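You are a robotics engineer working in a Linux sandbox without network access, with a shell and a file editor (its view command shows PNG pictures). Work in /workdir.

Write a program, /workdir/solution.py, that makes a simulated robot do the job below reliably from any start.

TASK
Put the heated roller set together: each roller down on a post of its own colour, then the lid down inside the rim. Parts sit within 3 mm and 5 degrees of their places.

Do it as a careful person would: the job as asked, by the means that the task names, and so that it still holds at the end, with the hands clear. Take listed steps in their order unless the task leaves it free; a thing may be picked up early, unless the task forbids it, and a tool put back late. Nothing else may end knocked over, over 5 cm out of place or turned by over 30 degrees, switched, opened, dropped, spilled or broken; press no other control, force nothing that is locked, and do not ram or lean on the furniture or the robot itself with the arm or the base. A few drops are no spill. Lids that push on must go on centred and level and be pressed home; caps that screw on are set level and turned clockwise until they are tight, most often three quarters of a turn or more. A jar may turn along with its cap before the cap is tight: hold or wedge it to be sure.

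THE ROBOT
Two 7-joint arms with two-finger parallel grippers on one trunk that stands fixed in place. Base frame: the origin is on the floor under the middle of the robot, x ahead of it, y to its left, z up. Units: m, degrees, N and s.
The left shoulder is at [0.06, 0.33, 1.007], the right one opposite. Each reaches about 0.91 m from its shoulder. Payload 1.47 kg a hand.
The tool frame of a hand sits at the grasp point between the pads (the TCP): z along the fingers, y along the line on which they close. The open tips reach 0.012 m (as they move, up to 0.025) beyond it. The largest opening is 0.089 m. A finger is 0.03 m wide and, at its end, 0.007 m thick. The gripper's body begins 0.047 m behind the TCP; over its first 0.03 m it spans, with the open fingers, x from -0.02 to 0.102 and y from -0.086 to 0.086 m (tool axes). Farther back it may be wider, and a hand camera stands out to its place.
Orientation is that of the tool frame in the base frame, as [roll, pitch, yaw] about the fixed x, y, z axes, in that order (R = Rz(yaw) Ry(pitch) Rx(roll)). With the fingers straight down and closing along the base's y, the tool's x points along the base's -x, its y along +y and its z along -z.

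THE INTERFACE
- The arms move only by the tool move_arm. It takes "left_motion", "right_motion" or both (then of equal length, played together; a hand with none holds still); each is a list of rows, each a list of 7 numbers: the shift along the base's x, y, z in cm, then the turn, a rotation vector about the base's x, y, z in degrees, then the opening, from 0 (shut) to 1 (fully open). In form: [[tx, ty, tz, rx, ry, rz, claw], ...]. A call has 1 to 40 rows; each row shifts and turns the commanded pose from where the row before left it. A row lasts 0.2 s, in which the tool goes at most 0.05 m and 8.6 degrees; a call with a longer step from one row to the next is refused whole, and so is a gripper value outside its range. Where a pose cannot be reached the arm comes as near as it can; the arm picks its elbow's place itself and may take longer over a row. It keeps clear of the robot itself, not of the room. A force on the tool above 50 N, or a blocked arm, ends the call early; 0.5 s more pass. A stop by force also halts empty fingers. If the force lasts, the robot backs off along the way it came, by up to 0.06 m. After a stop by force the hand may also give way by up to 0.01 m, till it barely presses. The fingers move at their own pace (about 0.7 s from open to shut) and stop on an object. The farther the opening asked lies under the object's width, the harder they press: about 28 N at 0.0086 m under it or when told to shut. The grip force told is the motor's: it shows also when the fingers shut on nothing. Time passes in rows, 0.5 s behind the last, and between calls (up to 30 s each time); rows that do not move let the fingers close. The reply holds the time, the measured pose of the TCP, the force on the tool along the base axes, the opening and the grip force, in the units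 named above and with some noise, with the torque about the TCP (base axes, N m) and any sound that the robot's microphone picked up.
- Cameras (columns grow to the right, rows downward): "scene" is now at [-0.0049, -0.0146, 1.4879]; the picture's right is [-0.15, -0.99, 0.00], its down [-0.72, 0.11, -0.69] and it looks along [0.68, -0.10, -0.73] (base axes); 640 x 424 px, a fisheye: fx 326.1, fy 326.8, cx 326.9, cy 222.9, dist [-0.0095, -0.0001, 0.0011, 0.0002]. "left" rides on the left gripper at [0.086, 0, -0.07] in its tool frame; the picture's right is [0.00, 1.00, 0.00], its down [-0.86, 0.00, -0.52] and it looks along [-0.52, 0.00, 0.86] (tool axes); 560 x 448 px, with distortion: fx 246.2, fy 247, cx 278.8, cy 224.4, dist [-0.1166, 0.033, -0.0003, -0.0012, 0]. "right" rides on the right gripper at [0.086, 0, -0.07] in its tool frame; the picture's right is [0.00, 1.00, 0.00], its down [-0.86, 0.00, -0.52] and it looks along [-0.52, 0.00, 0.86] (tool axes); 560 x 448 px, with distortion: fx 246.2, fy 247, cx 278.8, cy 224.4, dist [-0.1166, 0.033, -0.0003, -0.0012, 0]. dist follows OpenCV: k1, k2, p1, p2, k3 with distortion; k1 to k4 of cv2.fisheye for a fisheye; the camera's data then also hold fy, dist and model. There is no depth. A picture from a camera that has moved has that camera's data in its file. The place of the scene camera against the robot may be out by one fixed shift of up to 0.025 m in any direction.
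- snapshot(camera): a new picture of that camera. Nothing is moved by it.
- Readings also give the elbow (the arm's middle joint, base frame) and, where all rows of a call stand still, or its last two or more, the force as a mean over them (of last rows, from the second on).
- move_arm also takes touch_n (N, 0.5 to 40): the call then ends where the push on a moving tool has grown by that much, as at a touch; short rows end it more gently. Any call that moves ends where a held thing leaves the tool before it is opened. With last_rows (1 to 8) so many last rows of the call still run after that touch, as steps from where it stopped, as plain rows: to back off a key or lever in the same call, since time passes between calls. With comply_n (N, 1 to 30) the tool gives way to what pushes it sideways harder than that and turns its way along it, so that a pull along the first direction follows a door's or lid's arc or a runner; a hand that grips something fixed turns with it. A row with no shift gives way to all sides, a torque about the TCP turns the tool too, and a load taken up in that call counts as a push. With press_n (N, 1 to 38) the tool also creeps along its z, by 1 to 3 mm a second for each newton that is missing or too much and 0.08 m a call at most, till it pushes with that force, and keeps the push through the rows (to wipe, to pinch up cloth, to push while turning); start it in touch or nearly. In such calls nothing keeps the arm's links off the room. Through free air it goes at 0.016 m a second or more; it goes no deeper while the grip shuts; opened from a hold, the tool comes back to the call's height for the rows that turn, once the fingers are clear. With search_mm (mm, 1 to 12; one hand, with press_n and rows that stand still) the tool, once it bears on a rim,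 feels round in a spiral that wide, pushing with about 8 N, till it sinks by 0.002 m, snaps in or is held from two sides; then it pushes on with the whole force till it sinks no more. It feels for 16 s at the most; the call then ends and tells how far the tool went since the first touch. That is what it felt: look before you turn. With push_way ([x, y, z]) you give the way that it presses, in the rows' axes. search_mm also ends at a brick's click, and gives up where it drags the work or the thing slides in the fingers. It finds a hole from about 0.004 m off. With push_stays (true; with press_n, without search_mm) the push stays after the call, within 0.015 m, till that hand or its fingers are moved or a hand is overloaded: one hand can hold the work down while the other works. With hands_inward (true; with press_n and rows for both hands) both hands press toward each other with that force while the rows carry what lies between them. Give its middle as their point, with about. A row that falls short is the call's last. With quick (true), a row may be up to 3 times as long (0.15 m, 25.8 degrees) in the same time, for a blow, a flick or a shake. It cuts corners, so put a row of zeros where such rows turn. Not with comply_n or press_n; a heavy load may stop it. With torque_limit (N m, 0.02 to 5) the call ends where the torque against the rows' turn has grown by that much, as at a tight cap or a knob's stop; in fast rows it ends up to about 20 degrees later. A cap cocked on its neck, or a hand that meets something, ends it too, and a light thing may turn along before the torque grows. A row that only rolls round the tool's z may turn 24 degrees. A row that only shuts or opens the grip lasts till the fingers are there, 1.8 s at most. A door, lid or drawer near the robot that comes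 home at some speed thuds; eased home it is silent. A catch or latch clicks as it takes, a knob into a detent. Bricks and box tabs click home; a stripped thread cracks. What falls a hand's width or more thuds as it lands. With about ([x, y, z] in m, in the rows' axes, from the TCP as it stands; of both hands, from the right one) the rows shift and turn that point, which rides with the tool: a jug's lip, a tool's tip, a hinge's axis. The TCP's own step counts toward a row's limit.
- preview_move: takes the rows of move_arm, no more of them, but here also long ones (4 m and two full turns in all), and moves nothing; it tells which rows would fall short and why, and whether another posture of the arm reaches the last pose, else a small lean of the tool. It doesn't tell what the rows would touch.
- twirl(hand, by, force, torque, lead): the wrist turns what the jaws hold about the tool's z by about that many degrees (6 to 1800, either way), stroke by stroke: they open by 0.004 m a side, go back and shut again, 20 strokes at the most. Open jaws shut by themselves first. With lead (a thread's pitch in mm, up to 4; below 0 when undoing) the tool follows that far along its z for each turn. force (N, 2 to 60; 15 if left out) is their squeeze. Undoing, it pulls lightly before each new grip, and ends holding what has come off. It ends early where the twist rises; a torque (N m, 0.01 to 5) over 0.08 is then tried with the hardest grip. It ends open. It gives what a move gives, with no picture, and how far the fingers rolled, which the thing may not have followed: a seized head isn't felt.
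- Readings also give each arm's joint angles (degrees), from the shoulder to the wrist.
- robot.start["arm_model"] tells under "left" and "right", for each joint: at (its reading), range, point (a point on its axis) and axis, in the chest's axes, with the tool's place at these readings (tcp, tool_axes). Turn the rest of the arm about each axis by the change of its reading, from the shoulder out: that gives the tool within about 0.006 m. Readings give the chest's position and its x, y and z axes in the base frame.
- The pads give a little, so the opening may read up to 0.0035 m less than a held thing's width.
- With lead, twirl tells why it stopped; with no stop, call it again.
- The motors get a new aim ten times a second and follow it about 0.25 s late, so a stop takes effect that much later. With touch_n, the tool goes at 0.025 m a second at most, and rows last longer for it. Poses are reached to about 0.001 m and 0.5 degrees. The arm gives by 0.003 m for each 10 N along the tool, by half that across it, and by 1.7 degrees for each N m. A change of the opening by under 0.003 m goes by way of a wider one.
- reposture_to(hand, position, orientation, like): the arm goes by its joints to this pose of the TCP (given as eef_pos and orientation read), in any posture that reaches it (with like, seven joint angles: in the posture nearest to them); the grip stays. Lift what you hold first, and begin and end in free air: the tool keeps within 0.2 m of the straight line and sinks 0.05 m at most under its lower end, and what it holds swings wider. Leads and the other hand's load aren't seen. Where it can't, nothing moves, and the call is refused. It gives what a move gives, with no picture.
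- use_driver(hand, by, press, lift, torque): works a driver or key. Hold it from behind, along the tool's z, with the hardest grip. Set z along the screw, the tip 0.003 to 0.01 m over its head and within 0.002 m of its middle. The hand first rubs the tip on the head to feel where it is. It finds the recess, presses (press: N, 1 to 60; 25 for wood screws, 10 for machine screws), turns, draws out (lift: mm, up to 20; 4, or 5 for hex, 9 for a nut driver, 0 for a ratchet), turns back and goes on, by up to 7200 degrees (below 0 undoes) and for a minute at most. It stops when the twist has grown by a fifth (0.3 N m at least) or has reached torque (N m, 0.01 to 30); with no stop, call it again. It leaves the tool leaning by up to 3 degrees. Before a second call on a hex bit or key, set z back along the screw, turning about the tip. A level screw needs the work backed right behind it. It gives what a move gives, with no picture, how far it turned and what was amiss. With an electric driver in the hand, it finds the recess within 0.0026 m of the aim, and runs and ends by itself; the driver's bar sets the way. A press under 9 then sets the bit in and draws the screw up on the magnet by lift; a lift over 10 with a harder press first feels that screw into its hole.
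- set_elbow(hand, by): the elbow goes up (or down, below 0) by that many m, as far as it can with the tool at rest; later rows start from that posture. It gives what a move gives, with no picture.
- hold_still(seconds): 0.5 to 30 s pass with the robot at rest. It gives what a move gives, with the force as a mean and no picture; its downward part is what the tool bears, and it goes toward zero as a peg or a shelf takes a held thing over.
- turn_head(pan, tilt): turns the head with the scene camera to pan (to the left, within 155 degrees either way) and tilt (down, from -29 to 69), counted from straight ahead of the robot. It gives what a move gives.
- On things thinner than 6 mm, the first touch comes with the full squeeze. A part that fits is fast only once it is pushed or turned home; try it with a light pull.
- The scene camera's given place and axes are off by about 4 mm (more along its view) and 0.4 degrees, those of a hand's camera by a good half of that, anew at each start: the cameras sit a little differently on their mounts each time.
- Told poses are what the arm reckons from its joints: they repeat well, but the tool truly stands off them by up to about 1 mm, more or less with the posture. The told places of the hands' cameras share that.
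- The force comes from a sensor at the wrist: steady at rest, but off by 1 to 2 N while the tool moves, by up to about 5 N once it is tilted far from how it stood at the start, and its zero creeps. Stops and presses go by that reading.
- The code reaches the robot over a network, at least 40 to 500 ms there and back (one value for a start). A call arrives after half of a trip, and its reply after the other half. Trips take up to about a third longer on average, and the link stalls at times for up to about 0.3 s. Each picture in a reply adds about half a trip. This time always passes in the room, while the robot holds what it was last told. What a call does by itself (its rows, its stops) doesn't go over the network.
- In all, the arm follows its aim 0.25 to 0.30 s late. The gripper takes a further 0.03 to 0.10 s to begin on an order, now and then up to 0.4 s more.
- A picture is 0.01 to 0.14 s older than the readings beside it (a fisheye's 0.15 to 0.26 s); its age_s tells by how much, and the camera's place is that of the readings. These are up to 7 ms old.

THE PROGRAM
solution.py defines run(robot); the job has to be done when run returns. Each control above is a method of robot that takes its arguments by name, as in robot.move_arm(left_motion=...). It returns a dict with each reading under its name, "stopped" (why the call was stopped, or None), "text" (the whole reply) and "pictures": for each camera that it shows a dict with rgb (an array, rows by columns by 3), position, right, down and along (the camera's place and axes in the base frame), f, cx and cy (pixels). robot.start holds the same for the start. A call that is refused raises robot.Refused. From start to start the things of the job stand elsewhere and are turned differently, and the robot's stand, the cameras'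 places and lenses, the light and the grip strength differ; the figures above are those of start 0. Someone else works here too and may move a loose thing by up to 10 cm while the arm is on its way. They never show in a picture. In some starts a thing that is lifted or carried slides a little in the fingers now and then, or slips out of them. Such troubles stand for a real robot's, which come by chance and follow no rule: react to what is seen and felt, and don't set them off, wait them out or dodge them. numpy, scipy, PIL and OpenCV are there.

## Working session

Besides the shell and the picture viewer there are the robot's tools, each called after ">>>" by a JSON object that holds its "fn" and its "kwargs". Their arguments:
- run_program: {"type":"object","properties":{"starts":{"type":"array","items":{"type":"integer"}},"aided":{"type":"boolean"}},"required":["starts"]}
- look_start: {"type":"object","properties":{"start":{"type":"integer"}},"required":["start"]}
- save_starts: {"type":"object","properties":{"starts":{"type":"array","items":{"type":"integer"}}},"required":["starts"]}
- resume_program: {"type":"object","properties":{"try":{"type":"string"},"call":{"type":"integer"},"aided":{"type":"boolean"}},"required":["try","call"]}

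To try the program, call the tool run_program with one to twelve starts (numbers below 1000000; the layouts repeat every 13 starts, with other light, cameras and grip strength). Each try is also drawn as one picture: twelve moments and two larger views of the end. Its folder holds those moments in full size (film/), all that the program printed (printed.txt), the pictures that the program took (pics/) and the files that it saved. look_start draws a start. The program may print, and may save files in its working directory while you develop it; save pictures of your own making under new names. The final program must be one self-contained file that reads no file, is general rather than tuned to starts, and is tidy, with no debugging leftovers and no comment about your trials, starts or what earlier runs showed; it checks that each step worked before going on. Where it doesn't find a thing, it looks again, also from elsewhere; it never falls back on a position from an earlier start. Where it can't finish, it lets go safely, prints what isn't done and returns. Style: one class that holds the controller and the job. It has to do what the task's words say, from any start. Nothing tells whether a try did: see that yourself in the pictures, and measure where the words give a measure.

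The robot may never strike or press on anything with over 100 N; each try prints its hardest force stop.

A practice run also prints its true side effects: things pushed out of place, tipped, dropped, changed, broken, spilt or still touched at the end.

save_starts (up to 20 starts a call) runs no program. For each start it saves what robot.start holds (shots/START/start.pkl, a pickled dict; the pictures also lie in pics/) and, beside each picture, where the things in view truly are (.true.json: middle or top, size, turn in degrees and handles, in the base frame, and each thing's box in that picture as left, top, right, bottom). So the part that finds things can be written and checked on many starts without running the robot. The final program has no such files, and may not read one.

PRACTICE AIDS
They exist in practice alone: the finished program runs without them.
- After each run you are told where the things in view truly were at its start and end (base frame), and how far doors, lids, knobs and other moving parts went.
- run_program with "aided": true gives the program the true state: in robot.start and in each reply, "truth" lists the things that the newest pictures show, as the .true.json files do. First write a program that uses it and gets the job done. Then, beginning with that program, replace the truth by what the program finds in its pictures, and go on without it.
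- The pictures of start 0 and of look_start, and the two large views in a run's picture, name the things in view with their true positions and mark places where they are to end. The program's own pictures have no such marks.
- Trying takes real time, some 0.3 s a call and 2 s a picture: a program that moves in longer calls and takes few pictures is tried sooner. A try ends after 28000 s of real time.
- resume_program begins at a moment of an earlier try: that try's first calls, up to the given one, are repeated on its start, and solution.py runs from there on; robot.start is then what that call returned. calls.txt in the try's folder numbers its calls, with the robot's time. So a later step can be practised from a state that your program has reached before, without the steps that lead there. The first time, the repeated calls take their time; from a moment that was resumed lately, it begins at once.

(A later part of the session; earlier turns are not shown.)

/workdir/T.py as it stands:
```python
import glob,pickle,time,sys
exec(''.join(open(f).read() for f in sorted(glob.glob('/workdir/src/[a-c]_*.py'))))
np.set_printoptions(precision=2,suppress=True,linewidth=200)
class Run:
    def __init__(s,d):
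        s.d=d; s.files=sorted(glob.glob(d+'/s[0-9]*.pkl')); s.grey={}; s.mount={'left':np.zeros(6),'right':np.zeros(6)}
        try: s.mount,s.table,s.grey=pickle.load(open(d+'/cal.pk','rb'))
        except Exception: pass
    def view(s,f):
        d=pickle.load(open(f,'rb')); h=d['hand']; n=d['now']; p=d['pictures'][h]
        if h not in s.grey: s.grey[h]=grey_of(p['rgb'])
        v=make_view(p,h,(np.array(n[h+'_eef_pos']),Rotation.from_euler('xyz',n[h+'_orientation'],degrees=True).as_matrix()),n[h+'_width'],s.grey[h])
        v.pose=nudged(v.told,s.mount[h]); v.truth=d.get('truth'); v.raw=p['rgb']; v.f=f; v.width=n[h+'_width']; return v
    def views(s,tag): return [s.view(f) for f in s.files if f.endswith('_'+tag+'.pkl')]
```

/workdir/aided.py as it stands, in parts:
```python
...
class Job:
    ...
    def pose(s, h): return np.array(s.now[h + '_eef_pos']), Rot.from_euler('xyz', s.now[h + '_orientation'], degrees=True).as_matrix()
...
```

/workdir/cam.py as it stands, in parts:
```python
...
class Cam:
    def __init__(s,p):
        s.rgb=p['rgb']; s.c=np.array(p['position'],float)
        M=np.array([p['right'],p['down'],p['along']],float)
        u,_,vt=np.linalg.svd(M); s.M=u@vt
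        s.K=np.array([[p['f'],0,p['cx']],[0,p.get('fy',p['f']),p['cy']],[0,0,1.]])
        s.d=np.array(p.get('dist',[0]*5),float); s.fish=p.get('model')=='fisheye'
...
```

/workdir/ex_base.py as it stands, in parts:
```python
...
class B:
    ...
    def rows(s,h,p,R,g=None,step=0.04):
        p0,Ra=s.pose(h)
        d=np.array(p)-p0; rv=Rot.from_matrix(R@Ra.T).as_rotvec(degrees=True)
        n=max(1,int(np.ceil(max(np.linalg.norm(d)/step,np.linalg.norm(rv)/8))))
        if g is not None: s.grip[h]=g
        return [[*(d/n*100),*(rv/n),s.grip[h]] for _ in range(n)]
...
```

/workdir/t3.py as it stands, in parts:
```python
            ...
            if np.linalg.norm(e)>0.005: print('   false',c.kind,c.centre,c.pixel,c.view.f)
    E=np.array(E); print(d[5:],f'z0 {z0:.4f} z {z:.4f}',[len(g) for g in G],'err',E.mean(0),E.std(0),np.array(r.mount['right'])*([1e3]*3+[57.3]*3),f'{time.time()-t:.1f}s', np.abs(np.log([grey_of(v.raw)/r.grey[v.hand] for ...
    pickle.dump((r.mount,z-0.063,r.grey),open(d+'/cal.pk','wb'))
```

View /workdir/m.png

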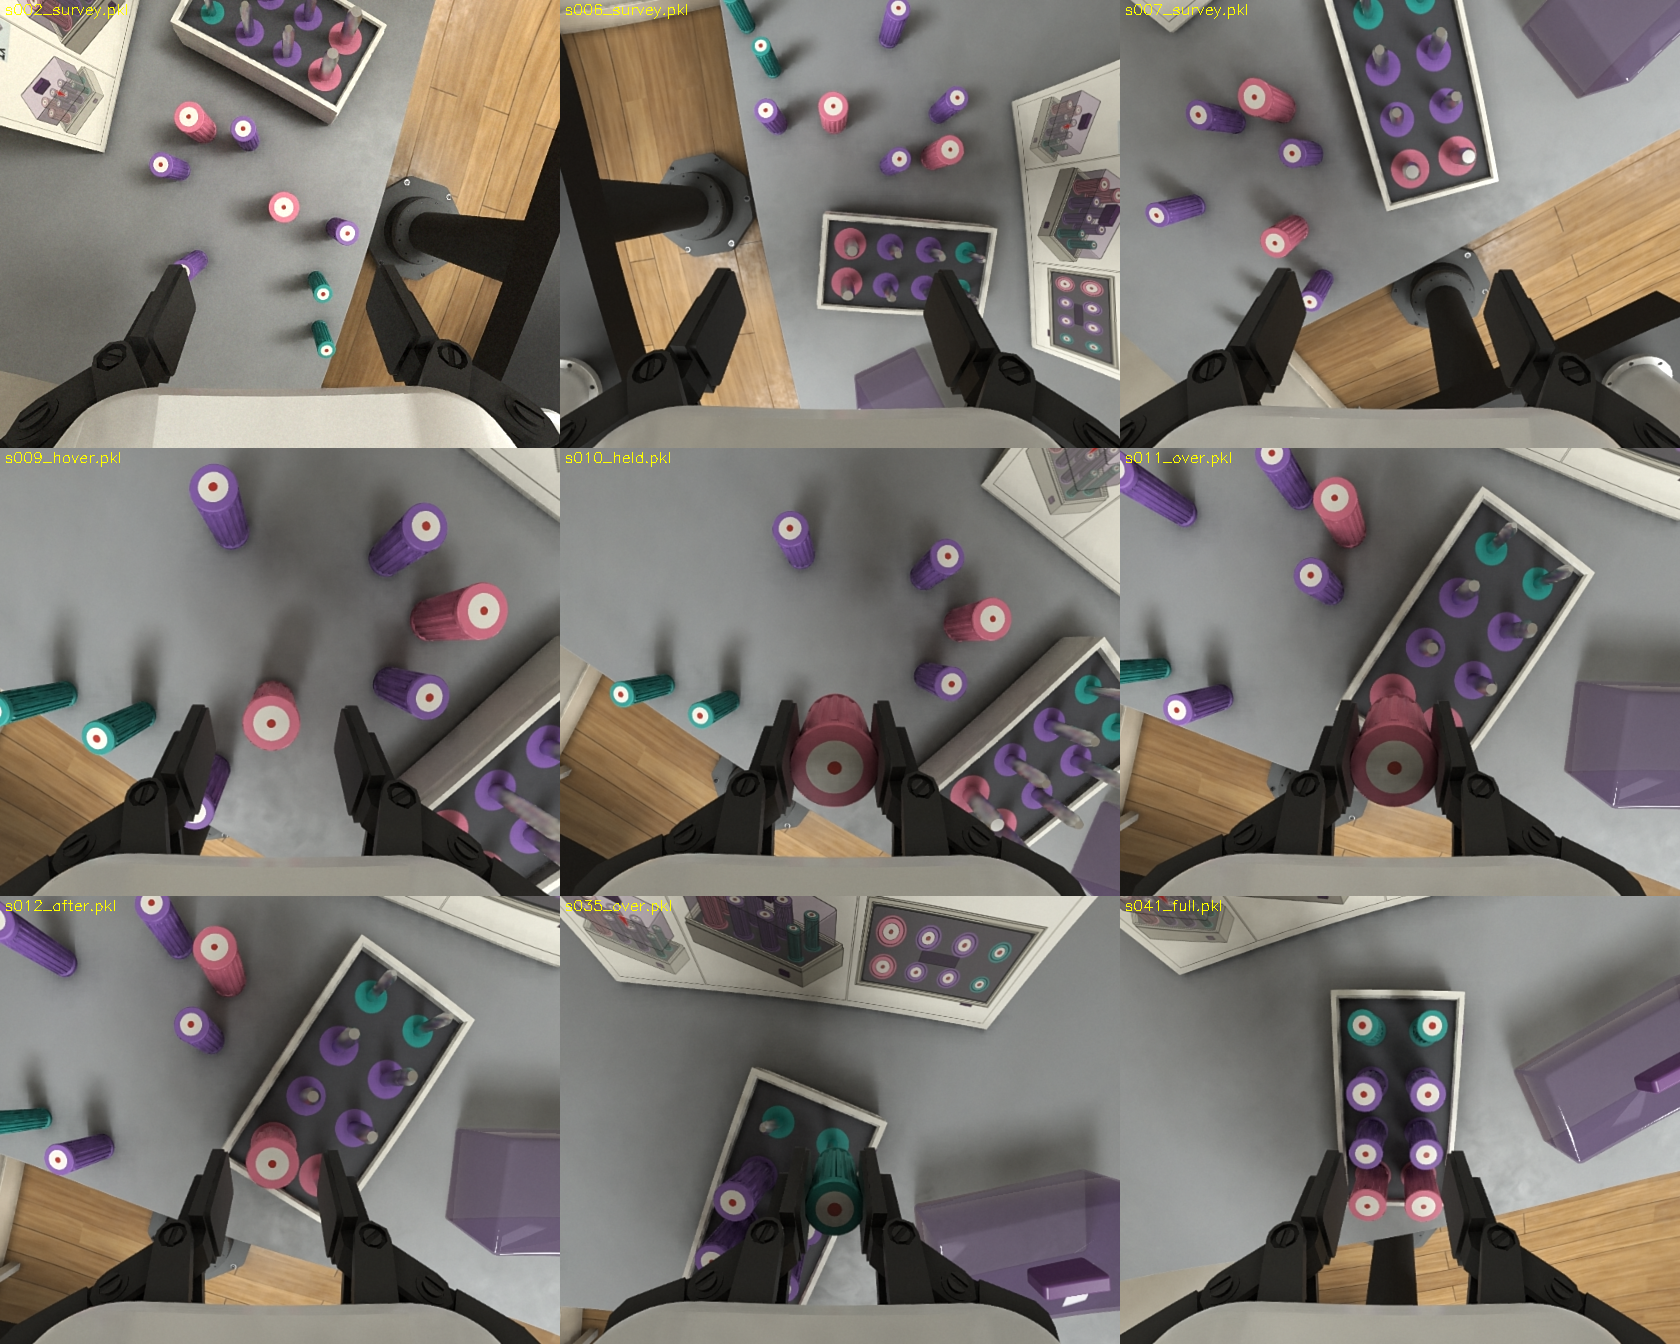

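```bash
cd /workdir && cp -r src src_old && cat > src/a_geometry.py <<'E'
"""Puts the heated roller set together: rollers onto their posts, then the lid into the rim.

Lengths are in metres and angles in degrees. A pose is a pair (origin, axes) in the base frame.
The origin of every part is the middle of its underside, and its z axis points up through it.
"""
from types import SimpleNamespace

import cv2
import numpy as np
from scipy.optimize import least_squares
from scipy.spatial.transform import Rotation

UP = np.array([0.0, 0.0, 1.0])

# The parts. The rollers are listed in the order of the leaflet.
RADIUS = {'large': 0.019, 'medium': 0.0155, 'small': 0.0125}
ROLLER_HEIGHT, CAP_SHARE, DOT_RADIUS = 0.063, 0.62, 0.003
DECK, RIM_TOP, POST_TOP = 0.042, 0.050, 0.090
POSTS = [(kind, np.array([u, v, DECK]))
         for kind, u in (('large', -0.084), ('medium', -0.028), ('medium', 0.028), ('small', 0.084))
         for v in (-0.028, 0.028)]
POST_RADIUS, DISC_MARGIN = 0.008, 0.003
RIM_INNER, RIM_OUTER = np.array([0.1173, 0.0613]), np.array([0.1233, 0.0673])
LID_FOOT, LID_ROOF, LID_HEIGHT = np.array([0.115, 0.059]), np.array([0.111, 0.055]), 0.078
HANDLE_HALF, HANDLE_TOP = np.array([0.030, 0.009]), 0.098

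# Colours as (log red/green, log blue/green) against grey, and as weights on red, green and blue.
CHROMA = {'large': (0.60, 0.17), 'medium': (0.33, 0.55), 'small': (-0.95, -0.06), 'lid': (0.11, 0.17)}
TINT = {'large': (1, -1, 0), 'medium': (0.4, -1, 0.6), 'small': (-1, 0.6, 0.4), 'lid': (0.4, -1, 0.6)}
WHITE = {'large': (0, 1, 0), 'medium': (0, 1, 0), 'small': (1, 0, 0)}
BRIGHT = np.full(3, 1 / 3)

# The robot.
OTHER = {'left': 'right', 'right': 'left'}
SIDE = {'left': 1, 'right': -1}
OPENING = 0.0889
ARM_LENGTH, WRIST_BACK, WRIST_ASIDE = 0.645, 0.2467, 0.076
FINGERS_DOWN = np.diag([1.0, -1.0, -1.0])


# ---------------------------------------------------------------- geometry

def unit(v):
    return v / np.maximum(np.linalg.norm(v, axis=-1, keepdims=True), 1e-12)


def wrap(angle):
    return (angle + 180) % 360 - 180


def bearing(v):
    return np.degrees(np.arctan2(v[..., 1], v[..., 0]))


def lean(axis):
    """Angle between a direction and the vertical."""
    return np.degrees(np.arccos(np.clip(axis[2], -1, 1)))


def apart(a, b):
    """Horizontal distance."""
    return np.linalg.norm(np.asarray(a)[..., :2] - np.asarray(b)[..., :2], axis=-1)


def at_height(point, z):
    return np.array([point[0], point[1], z])


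def yawed(angle):
    c, s = np.cos(np.radians(angle)), np.sin(np.radians(angle))
    return np.array([[c, -s, 0], [s, c, 0], [0, 0, 1]])


def turn_between(a, b):
    """The smallest rotation that takes direction a to direction b."""
    return Rotation.align_vectors([b], [a])[0].as_matrix()


def placed(pose, points):
    return pose[0] + np.asarray(points) @ pose[1].T


def compose(a, b):
    return placed(a, b[0]), a[1] @ b[1]


def inverse(pose):
    return -pose[1].T @ pose[0], pose[1].T


def raised(pose, by):
    return pose[0] + by * UP, pose[1]


def nudged(pose, change, about=None):
    """The pose shifted along and turned round the axes of a frame; changes may come in rows."""
    origin, axes = about or pose
    turn = axes @ Rotation.from_rotvec(change[..., 3:], degrees=True).as_matrix() @ axes.T
    return origin + change[..., :3] @ axes.T + turn @ (pose[0] - origin), turn @ pose[1]


def grid(xs, ys, zs):
    return np.array(np.meshgrid(xs, ys, zs), float).reshape(3, -1).T


def circle(radius, z, count=24):
    """Corners of a level circle, anticlockwise."""
    a = np.arange(count) * 2 * np.pi / count
    return np.c_[radius * np.cos(a), radius * np.sin(a), np.full(count, z)]


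def rectangle(half, z):
    """Corners of a level rectangle, anticlockwise."""
    return np.c_[np.array([[1, -1], [1, 1], [-1, 1], [-1, -1]]) * half, np.full(4, z)]


def hand_axes(heading, tilt, roll=0.0):
    """Tool axes with the fingers leaning from straight down towards the heading, camera ahead."""
    return Rotation.from_euler('ZYX', [heading, -tilt, roll], degrees=True).as_matrix() @ FINGERS_DOWN


def hand_angles(axes):
    """Heading, tilt and roll of these tool axes."""
    return Rotation.from_matrix(axes @ FINGERS_DOWN).as_euler('ZYX', degrees=True) * [1, -1, 1]


def tip_length(width):
    """How far the fingertips reach beyond the TCP at this opening."""
    return 0.025 - 0.013 * (max(width - 0.01, 0) / 0.079) ** 2


def tip_depth(width, tilt):
    """How far the lowest corner of a fingertip lies under the TCP."""
    return tip_length(width) * np.cos(np.radians(tilt)) + 0.015 * abs(np.sin(np.radians(tilt)))


def finger_parts(width):
    """Convex pieces of both fingers, as points on their surface in the tool frame."""
    y, z, span = width / 2, tip_length(width), np.linspace
    parts = [grid(span(-0.015, 0.015, 5), [y, y + 0.007], span(z - 0.040, z, 6)),
             grid(span(-0.009, 0.009, 3), [y + 0.007, y + 0.013], span(z - 0.045, z - 0.009, 5)),
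             grid(span(-0.016, 0.016, 3), [y, y + 0.017], [z - 0.070, z - 0.052, z - 0.040]),
             np.vstack([grid([-0.008, 0.008], [y + 0.017 + 0.032 * t],
                             [z - 0.043 - 0.027 * t, z - 0.058 - 0.027 * t]) for t in span(0, 1, 4)])]
    return parts + [part * [1, -1, 1] for part in parts]


def hand_points(width):
    """Points on the surface of the fingers, gripper body, plug, camera and wrist."""
    span = np.linspace
    return np.vstack(finger_parts(width) + [
        grid(span(-0.022, 0.022, 3), span(-0.054, 0.054, 9), [-0.047]),
        grid([-0.033, 0.033], span(-0.054, 0.054, 9), [-0.060]),
        grid([-0.042, 0.042], span(-0.05, 0.05, 7), span(-0.08, -0.26, 10)),
        grid([-0.060, -0.045], [-0.02, 0, 0.02], span(-0.075, -0.135, 5)),
        grid([0.066, 0.085, 0.104], [-0.02, 0, 0.02], [-0.100, -0.075, -0.055])])


def clearance(points, obstacles):
    """Least distance from each set of points to prisms (pose, half sides, rounding, top height)."""
    least = np.full(points.shape[:-1], 1.0)
    for (origin, axes), half, rounding, top in obstacles:
        q = np.abs((points[..., :2] - origin[:2]) @ axes[:2, :2]) - half
        beside = np.linalg.norm(np.maximum(q, 0), axis=-1) + np.minimum(q.max(-1), 0) - rounding
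        over = points[..., 2] - top
        outside = np.hypot(np.maximum(beside, 0), np.maximum(over, 0))
        least = np.minimum(least, outside + np.minimum(np.maximum(beside, over), 0))
    return least.min(-1)


# ---------------------------------------------------------------- models of the parts
# An outline lists edge points. Each has a place, a direction, colour weights under which its left
# is the lighter side, a face that must look towards the camera and one that must look away.

def edge_points(a, b, weights, seen, hidden):
    count = max(int(np.linalg.norm(b - a) / 0.009), 1)
    return [[a + (b - a) * (i + 0.5) / count, unit(b - a), weights, seen, hidden] for i in range(count)]


def painted(loop, weights):
    """Outline of a level patch of colour."""
    loop = loop.mean(0) + (loop - loop.mean(0)) / (np.cos(np.pi / len(loop)) if len(loop) > 4 else 1)
    return np.array([point for a, b in zip(loop, np.roll(loop, -1, 0))
                     for point in edge_points(a, b, weights, UP, -UP)])


def solid(low, high, weights):
    """Outline of the convex body between two loops."""
    n, corners, normals = len(low), np.vstack([low, high]), {}
    faces = [[k, (k + 1) % n, (k + 1) % n + n, k + n] for k in range(n)]
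    for face in faces + [list(range(n, 2 * n)), list(range(n))[::-1]]:
        a, b, c = corners[face[:3]]
        normals.update(dict.fromkeys(zip(face, face[1:] + face[:1]), unit(np.cross(b - a, c - b))))
    return np.array([point for (a, b), normal in normals.items()
                     for point in edge_points(corners[a], corners[b], weights, normal, normals[b, a])])


def cap_outline(kind, foot=np.zeros(3)):
    return np.vstack([painted(foot + circle(CAP_SHARE * RADIUS[kind], ROLLER_HEIGHT, 32), WHITE[kind]),
                      painted(foot + circle(DOT_RADIUS, ROLLER_HEIGHT, 10), (0, -1, 0))])


def roller_model(kind):
    loops = circle(RADIUS[kind], 0), circle(RADIUS[kind], ROLLER_HEIGHT)
    body = solid(*loops, TINT[kind])
    collar = painted(circle(CAP_SHARE * RADIUS[kind], ROLLER_HEIGHT, 12)[::-1], TINT[kind])
    return SimpleNamespace(corners=np.vstack(loops), core=grid([0], [0], [0.008, 0.026, 0.044]),
                           rough=np.vstack([body, collar]), fine=np.vstack([body, cap_outline(kind)]))


def lid_model():
    loops = rectangle(LID_FOOT, 0), rectangle(LID_ROOF, LID_HEIGHT)
    body = solid(*loops, TINT['lid'])
    return SimpleNamespace(corners=np.vstack([*loops, rectangle(HANDLE_HALF, HANDLE_TOP)]),
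                           core=grid([-0.09, 0, 0.09], [-0.04, 0.04], [LID_HEIGHT]), rough=body[::2], fine=body)


def heater_model():
    loops = rectangle(RIM_OUTER, 0), rectangle(RIM_OUTER, RIM_TOP)
    outer, inner = solid(*loops, BRIGHT), painted(rectangle(RIM_INNER, RIM_TOP), -BRIGHT)
    near_inner = inner.copy()
    near_inner[:, 4] = np.cross(UP, inner[:, 1])
    return SimpleNamespace(corners=np.vstack(loops), core=grid([-0.1, 0, 0.1], [-0.04, 0.04], [DECK]),
                           rough=inner[::2], fine=np.vstack([outer[outer[:, 3, 2] > 0.9], near_inner]))


MODEL = {'lid': lid_model(), 'heater': heater_model(), **{kind: roller_model(kind) for kind in RADIUS}}


E
cat > src/b_pictures.py <<'E'
# ---------------------------------------------------------------- pictures

def grey_of(rgb):
    """The picture's colour cast: red, green and blue of its commonest neutral tone."""
    pixels = cv2.blur(rgb.astype(np.float32), (3, 3))[:300:3, ::3].reshape(-1, 3)
    pixels = pixels[(pixels.min(1) > 40) & (pixels.max(1) < 245)]
    chroma = np.log(pixels[:, [0, 2]] / pixels[:, [1]])
    counts, edges, _ = np.histogram2d(*chroma.T, bins=35, range=[[-0.35, 0.35]] * 2)
    peak = np.unravel_index(cv2.GaussianBlur(counts, (0, 0), 1).argmax(), counts.shape)
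    near = np.linalg.norm(chroma - edges[list(peak)] - 0.01, axis=1) < 0.05
    red, blue = np.exp(np.median(chroma[near], axis=0))
    return np.array([red, 1, blue], np.float32)


def make_view(picture, hand, tool, width, grey):
    """A hand camera's picture, balanced for colour, with its geometry and a mask of the hand."""
    rgb = picture['rgb'].astype(np.float32) / grey
    rgb /= np.median(rgb[:260:4, ::4, 1])
    soft = cv2.GaussianBlur(rgb, (0, 0), 0.7) + 0.03
    u, _, vt = np.linalg.svd(np.array([picture['right'], picture['down'], picture['along']]).T)
    view = SimpleNamespace(
        hand=hand, tool=tool, told=(np.array(picture['position'], float), u @ vt), rgb=rgb,
        tone=np.log(np.dstack([soft[..., 0] / soft[..., 1], soft[..., 2] / soft[..., 1], soft.mean(2)])),
        focal=np.array([picture['f'], picture['fy']]), middle=np.array([picture['cx'], picture['cy']]),
        dist=np.array(picture['dist'], float), free=np.zeros(rgb.shape[:2], np.float32))
    view.pose = view.told
    view.free[2:int(view.middle[1] + 0.63 * view.focal[1]), 2:-2] = 1
    return without(view, [placed(tool, part) for part in finger_parts(width)], 7)


def project(view, points, pose=None):
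    origin, axes = pose or view.pose
    q = (np.asarray(points) - origin) @ axes
    x, y = (q[..., i] / np.maximum(q[..., 2], 1e-3) for i in (0, 1))
    k1, k2, p1, p2, k3 = view.dist
    r2 = np.minimum(x * x + y * y, 4.0)
    radial = 1 + r2 * (k1 + r2 * (k2 + r2 * k3))
    u = x * radial + 2 * p1 * x * y + p2 * (r2 + 2 * x * x)
    v = y * radial + 2 * p2 * x * y + p1 * (r2 + 2 * y * y)
    pixels = np.clip(np.stack([u, v], -1) * view.focal + view.middle, -2000, 2000)
    return np.where(q[..., 2:] > 1e-3, pixels, -2000.0)


def on_level(view, pixels, z):
    """Where the rays of these pixels meet the level plane at height z."""
    flat = ((np.asarray(pixels, float) - view.middle) / view.focal).reshape(-1, 1, 2)
    flat = cv2.undistortPointsIter(flat, np.eye(3), view.dist, None, None, (cv2.TERM_CRITERIA_COUNT, 30, 0))
    rays = np.c_[flat[:, 0], np.ones(len(flat))] @ view.pose[1].T
    return view.pose[0] + rays * ((z - view.pose[0][2]) / np.minimum(rays[:, 2:], -0.05))


def sample(image, pixels):
    """Bilinear values of an image; zero outside it."""
    flat = pixels.reshape(-1, 2).astype(np.float32)
    padded = np.vstack([flat, np.zeros((1024 - len(flat) % 1024, 2), np.float32)]).reshape(-1, 1024, 2)
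    values = cv2.remap(image, padded, None, cv2.INTER_LINEAR)
    return values.reshape(-1, *image.shape[2:])[:len(flat)].reshape(pixels.shape[:-1] + image.shape[2:])


def without(view, bodies, margin=3):
    """The view with the pixels of these convex bodies, and a margin round them, masked out."""
    mask = np.zeros(view.free.shape, np.uint8)
    for corners in bodies:
        q = (corners - view.pose[0]) @ view.pose[1]
        corners, q = corners[q[:, 2] > 0.01], q[q[:, 2] > 0.01]
        if len(q) >= 3:
            loop = corners[cv2.convexHull((q[:, :2] / q[:, 2:]).astype(np.float32), returnPoints=False).ravel()]
            steps = np.linspace(loop, np.roll(loop, -1, 0), 6, endpoint=False, axis=1).reshape(-1, 3)
            cv2.fillPoly(mask, [np.round(project(view, steps) * 8).astype(np.int32)], 1, shift=3)
    mask = cv2.dilate(mask, cv2.getStructuringElement(cv2.MORPH_ELLIPSE, (2 * margin + 1,) * 2))
    return SimpleNamespace(**{**vars(view), 'free': view.free * (1 - mask)})


def likeness(tone, kind):
    """How much of a part's colour these tones have: 0 for grey or another hue, 1 for all of it."""
    if kind == 'heater':
        return np.max([np.clip(-2.5 * tone[..., 2] - 0.5, 0, 1)] + [likeness(tone, k) for k in RADIUS], axis=0)
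    colour = np.array(CHROMA[kind])
    along = tone[..., :2] @ colour / (colour @ colour)
    across = np.abs(tone[..., :2] @ (colour[::-1] * [1, -1])) / (colour @ colour)
    return np.clip(along - 2 * np.maximum(across - 0.25 * along, 0), 0, 1).astype(np.float32)


def facing(view, pose, outline):
    """Which points of an outline show as edges from the camera; poses may come in rows."""
    eye = np.einsum('...i,...ij->...j', view.pose[0] - pose[0], pose[1])
    seen, hidden = (eye @ outline[:, k].T - (outline[:, k] * outline[:, 0]).sum(1) for k in (3, 4))
    return (seen > 0) & (hidden <= 0)


def contrast(views, images, poses, outline, step):
    """For each pose, how much more of the part's colour lies a step inside its outline than outside."""
    total, count = np.zeros((2, len(poses[0])))
    for view, image in zip(views, images):
        i, j = np.nonzero(facing(view, poses, outline))
        points, along = np.einsum('nab,nkb->kna', poses[1][i], outline[j, :2])
        points += poses[0][i]
        outward = step * unit(np.cross(along, view.pose[0] - points))
        inside, outside = (sample(image, project(view, points + k * outward)) for k in (-1, 1))
        valid = inside[:, 1] * outside[:, 1]
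        total += np.bincount(i, valid * (inside[:, 0] - outside[:, 0]), len(total))
        count += np.bincount(i, 0.25 + 0.75 * valid, len(total))
    return total / np.maximum(count, 1)


def search_pose(views, kind, pose, spread, about=None):
    """Searches widely for a part: scatters poses within the spread and breeds the best of them."""
    model, spread, random = MODEL[kind], np.array(spread, float), np.random.default_rng(0)
    images = [np.dstack([likeness(view.tone, kind), view.free]) for view in views]
    size = np.ptp(model.corners, axis=0).max()
    changes = random.uniform(-1, 1, (int(np.clip(4e5 * spread[0] * spread[1], 3000, 1e5)), 6)) * spread
    origins, axes = nudged(pose, changes, about)
    core = origins[:, None] + model.core @ axes.transpose(0, 2, 1)
    seen = np.array([sample(image, project(view, core)) for view, image in zip(views, images)])
    filled = (seen[..., 0] * seen[..., 1]).sum((0, 2)) / (seen[..., 1].sum((0, 2)) + len(model.core))
    changes = changes[np.argsort(-filled)[:2500]]
    for step in np.geomspace(min(size / 9, 0.018), 0.0025, 9):
        score = contrast(views, images, nudged(pose, changes, about), model.rough, step)
        best = changes[np.argsort(-score)[:80]]
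        stride = np.minimum(step * np.repeat([0.6, 60 / size], 3), spread / 4)
        changes = np.vstack([best, np.repeat(best, 8, axis=0) + random.normal(size=(640, 6)) * stride])
    return nudged(pose, best[0], about)


def find_edges(view, pose, outline, reach):
    """Searches across each predicted edge point for the step in colour that belongs to it."""
    points = placed(pose, outline[:, 0])
    pixels = project(view, points)
    along = unit(project(view, points + outline[:, 1] @ pose[1].T * 1e-3) - pixels)
    outward = along[:, ::-1] * [-1, 1]
    limit = np.maximum(reach * view.focal[0] / np.linalg.norm(points - view.pose[0], axis=1), 2.0)
    offsets = np.arange(-2 * np.ceil(limit.max()) - 3, 2 * np.ceil(limit.max()) + 4) / 2
    line = pixels[:, None] + offsets[:, None] * outward[:, None]
    colours = sum(sample(view.rgb, line + k * along[:, None]) for k in range(-2, 3)) / 5
    profile = np.einsum('nsc,nc->ns', colours, outline[:, 2])
    step = (profile[:, :-4] - profile[:, 4:]) / (colours[:, 2:-2].mean((1, 2))[:, None] + 0.1)
    offsets = offsets[2:-2]
    score = step * (1 - 0.5 * (offsets / limit[:, None]) ** 2) * (np.abs(offsets) <= limit[:, None])
    best = np.clip(score.argmax(1), 1, len(offsets) - 2)
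    before, peak, after = (step[np.arange(len(best)), best + k] for k in (-1, 0, 1))
    shift = np.clip((before - after) / np.minimum(before - 2 * peak + after, -1e-6) / 4, -0.5, 0.5)
    found = pixels + (offsets[best] + shift)[:, None] * outward
    return found, outward, (peak > 0.03) & (sample(view.free, found) > 0.9), limit


def fit_pose(views, outline, pose, spread, reaches, about=None):
    """Moves a part's pose till its edges lie on those in the pictures.

    spread: how far the pose may be off (three shifts, three turns), in its own axes or about's.
    Returns the pose, how many edge points agree with it and what share of those in view that is,
    and how uncertain its six numbers remain.
    """
    x, agree, information = np.zeros(6), np.zeros(0, bool), np.eye(6)
    for reach in reaches:
        guess, seen = nudged(pose, x * spread, about), []
        for view in views:
            shown = outline[facing(view, guess, outline)]
            shown = shown[sample(view.free, project(view, placed(guess, shown[:, 0]))) > 0.9]
            if len(shown):
                seen.append((view, shown[:, 0], *find_edges(view, guess, shown, reach)))
        if not seen:
            break

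        def misses(change):
            trial = nudged(pose, change * spread, about)
            return np.concatenate([((project(view, placed(trial, points)) - found) * outward).sum(1)
                                   for view, points, found, outward, _, _ in seen])

        clear, limit = (np.concatenate([s[i] for s in seen]) for i in (4, 5))
        for softness in (1.0, 0.5, 0.3, 0.2):
            miss = misses(x)
            slope = np.array([(misses(x + 1e-3 * e) - miss) / 1e-3 for e in np.eye(6)]).T
            weight = clear / (1 + (miss / (softness * limit)) ** 2) ** 2
            information = slope.T @ (slope * weight[:, None]) + np.eye(6)
            x = x - np.linalg.solve(information, slope.T @ (weight * miss) + x)
        agree = clear & (np.abs(misses(x)) < 0.6 * limit)
    return SimpleNamespace(pose=nudged(pose, x * spread, about), count=agree.sum(),
                           share=agree.sum() / max(len(agree), 1),
                           doubt=np.sqrt(np.diag(np.linalg.inv(information))) * spread)


def cap_score(view, centres, axes, kind):
    """How much the discs at these centres look like a cap: a red dot in white in a coloured ring."""
    ring = circle(RADIUS[kind], 0, 12) @ axes.T
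    white, collar = (sample(view.tone, project(view, centres[..., None, :] + share * ring))
                     for share in (0.44, 0.81))
    dot = sample(view.tone, project(view, centres))
    coloured = np.percentile(likeness(collar, kind) - likeness(white, kind), 20, axis=-1)
    red = dot[..., 0] - np.median(white[..., 0], axis=-1)
    lighter = np.median(white[..., 2] - collar[..., 2], axis=-1)
    return coloured * (red > 0.15) * (lighter > 0.03)


def red_dots(view):
    """Pixels that are redder than what lies around them."""
    red = view.tone[..., 0]
    blob = np.max([cv2.GaussianBlur(red, (0, 0), s) - cv2.GaussianBlur(red, (0, 0), 2 * s)
                   for s in (1.0, 1.8, 3.2)], axis=0)
    peaks = (blob == cv2.dilate(blob, np.ones((5, 5)))) & (blob > 0.04) & (view.free > 0) & (red > 0.15)
    return np.argwhere(peaks)[:, ::-1].astype(float)


def find_caps(view, heights):
    """The level roller caps in a picture, each tried at these heights and then fitted."""
    dots, caps = red_dots(view), []
    if not len(dots):
        return caps
    centres = np.array([on_level(view, dots, z) for z in heights])
    for kind in RADIUS:
        score = cap_score(view, centres, np.eye(3), kind)
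        outline = cap_outline(kind, -ROLLER_HEIGHT * UP)
        for i in np.argsort(-score.max(0)):
            centre = centres[score[:, i].argmax(), i]
            if score[:, i].max() < 0.25:
                break
            if any(np.linalg.norm(cap.pixel - dots[i]) < cap.size for cap in caps):
                continue
            sight = centre, turn_between(UP, unit(view.pose[0] - centre))
            fit = fit_pose([view], outline, (centre, np.eye(3)), (0.003, 0.003, 0.03, 0, 0, 0), (0.003, 0.0015), sight)
            distance = np.linalg.norm(fit.pose[0] - view.pose[0])
            if fit.count >= 28 and distance < 0.6:
                caps.append(SimpleNamespace(kind=kind, view=view, pixel=project(view, fit.pose[0]),
                                            centre=fit.pose[0], size=RADIUS[kind] * view.focal[0] / distance))
    return caps


def caps_at(view, z):
    """The caps whose size in the picture fits height z, with their centres put at that height."""
    drop = view.pose[0][2] - z
    caps = [cap for cap in find_caps(view, [z]) if abs(cap.centre[2] - z) < 0.10 * drop]
    for cap in caps:
        cap.centre = on_level(view, cap.pixel, z)[0]
    return caps


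def group_caps(caps):
    """Sorts the caps seen in several pictures by the roller that they belong to, nearest view first."""
    groups = []
    for cap in sorted(caps, key=lambda cap: -cap.size / RADIUS[cap.kind]):
        near = [g for g in groups if g[0].kind == cap.kind and apart(g[0].centre, cap.centre) < 0.018]
        if near:
            near[0].append(cap)
        else:
            groups.append([cap])
    return groups


def calibrate(views, groups, z):
    """Finds how the cameras sit on their mounts, and the caps' height, from caps seen many ways."""
    hands = list(SIDE)
    seen = [[(i, cap.pixel) for i, group in enumerate(groups) for cap in group if cap.view is view]
            for view in views]
    mount_spread = np.repeat([0.0025, 0.25], 3)
    starts = np.array([at_height(group[0].centre, z) for group in groups])

    def misses(x):
        mounts, slips, shifts = np.split(x[1:], [12, 12 + 3 * len(views)])
        centres = starts + 0.001 * np.c_[shifts.reshape(-1, 2), np.full(len(groups), x[0])]
        out = [mounts, slips]
        for view, slip, caps in zip(views, slips.reshape(-1, 3), seen):
            origin, axes = nudged(view.told, mounts.reshape(2, 6)[hands.index(view.hand)] * mount_spread)
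            if caps:
                pixels = project(view, centres[[i for i, _ in caps]], (origin + 0.0004 * slip, axes))
                out.append((pixels - [pixel for _, pixel in caps]).ravel() / 0.25)
        return np.concatenate(out)

    x = np.zeros(13 + 3 * len(views) + 2 * len(groups))
    x = least_squares(misses, x, loss='soft_l1', f_scale=2.0, max_nfev=60).x
    return dict(zip(hands, x[1:13].reshape(2, 6) * mount_spread)), z + 0.001 * x[0]


E
sed -i 's/\*(\[1e3\]\*3+\[57.3\]\*3)/*([1e3]*3+[1]*3)/' t3.py; python t3.py
```

```text
006_start0 z0 0.7978 z 0.8022 [5, 7, 5, 6, 6, 4, 3, 5] err [-0.24 -0.33] [0.36 0.5 ] [ 0.81  1.58 -2.79 -0.03  0.18  0.02] 1.1s 0.016
007_start1 z0 0.8040 z 0.8026 [7, 6, 5, 6, 5, 3, 6, 2] err [ 1.47 -0.52] [0.53 0.35] [ 1.32 -0.59 -2.11 -0.09  0.1   0.04] 1.0s 0.013
007_start10 z0 0.8001 z 0.8009 [6, 8, 6, 6, 3, 6, 7, 5] err [ 0.04 -1.32] [0.44 0.48] [ 2.03 -2.83  2.54 -0.05 -0.09 -0.18] 1.4s 0.009
007_start11 z0 0.8042 z 0.8041 [4, 3, 2, 2, 3, 3, 3, 3] err [ 0.05 -2.18] [0.39 0.43] [-0.06  0.15  0.66 -0.15 -0.08 -0.03] 0.9s 0.004
007_start12 z0 0.8036 z 0.8045 [3, 2, 2, 3, 3, 2, 1, 1] err [-0.04 -0.25] [0.32 0.53] [-1.92  0.26  1.21 -0.07 -0.07 -0.07] 0.8s 0.092
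007_start2 z0 0.7992 z 0.8021 [3, 3, 2, 3, 3, 3, 2, 1] err [ 0.25 -0.67] [0.81 0.8 ] [ 1.49 -0.35  4.04  0.12 -0.12 -0.05] 0.7s 0.014
   false medium [ 0.67 -0.22  0.8 ] [525.76  33.01] runs/007_start3/s007_survey.pkl
   false medium [ 0.67 -0.22  0.8 ] [525.84  32.97] runs/007_start3/s008_survey.pkl
   false medium [ 0.67 -0.22  0.8 ] [526.22  32.78] runs/007_start3/s006_survey.pkl
   false medium [ 0.67 -0.22  0.8 ] [526.92  31.82] runs/007_start3/s005_survey.pkl
007_start3 z0 0.8009 z 0.8023 [4, 4] err [-3.93 -2.83] [1.43 0.79] [-0.  0. -0.  0.  0. -0.] 0.8s 0.0
007_start4 z0 0.8083 z 0.8049 [3, 3, 3, 2, 2, 1, 3, 3] err [-0.16 -1.84] [0.29 0.4 ] [ 0.33 -1.43  5.65  0.07  0.13 -0.14] 0.7s 0.01
007_start5 z0 0.7989 z 0.8031 [8, 4, 5, 5, 7, 6, 6, 4] err [-0.29  0.46] [0.3  0.29] [-0.43  2.54 -1.73 -0.07 -0.18  0.1 ] 1.1s 0.014
007_start6 z0 0.7950 z 0.8038 [7, 7, 3, 7, 4, 7, 3, 4] err [-0.92 -1.31] [0.6  0.41] [ 2.37 -0.34  0.04  0.05  0.05 -0.26] 1.1s 0.017
007_start7 z0 0.8015 z 0.8046 [8, 8, 6, 5, 5, 5, 6, 4] err [0.13 0.76] [0.43 0.51] [-0.59 -0.98  1.55  0.05 -0.11 -0.02] 1.5s 0.011
007_start8 z0 0.8016 z 0.8041 [6, 6, 6, 6, 4, 4, 2, 1] err [-0.5   1.41] [0.49 0.44] [ 2.15 -1.94  0.03  0.01 -0.15 -0.08] 1.3s 0.011
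007_start9 z0 0.8039 z 0.8037 [6, 7, 6, 7, 5, 6, 5, 4] err [-0.9   0.49] [0.43 0.35] [ 1.1  -0.58  2.11  0.05  0.15  0.1 ] 1.2s 0.018
```

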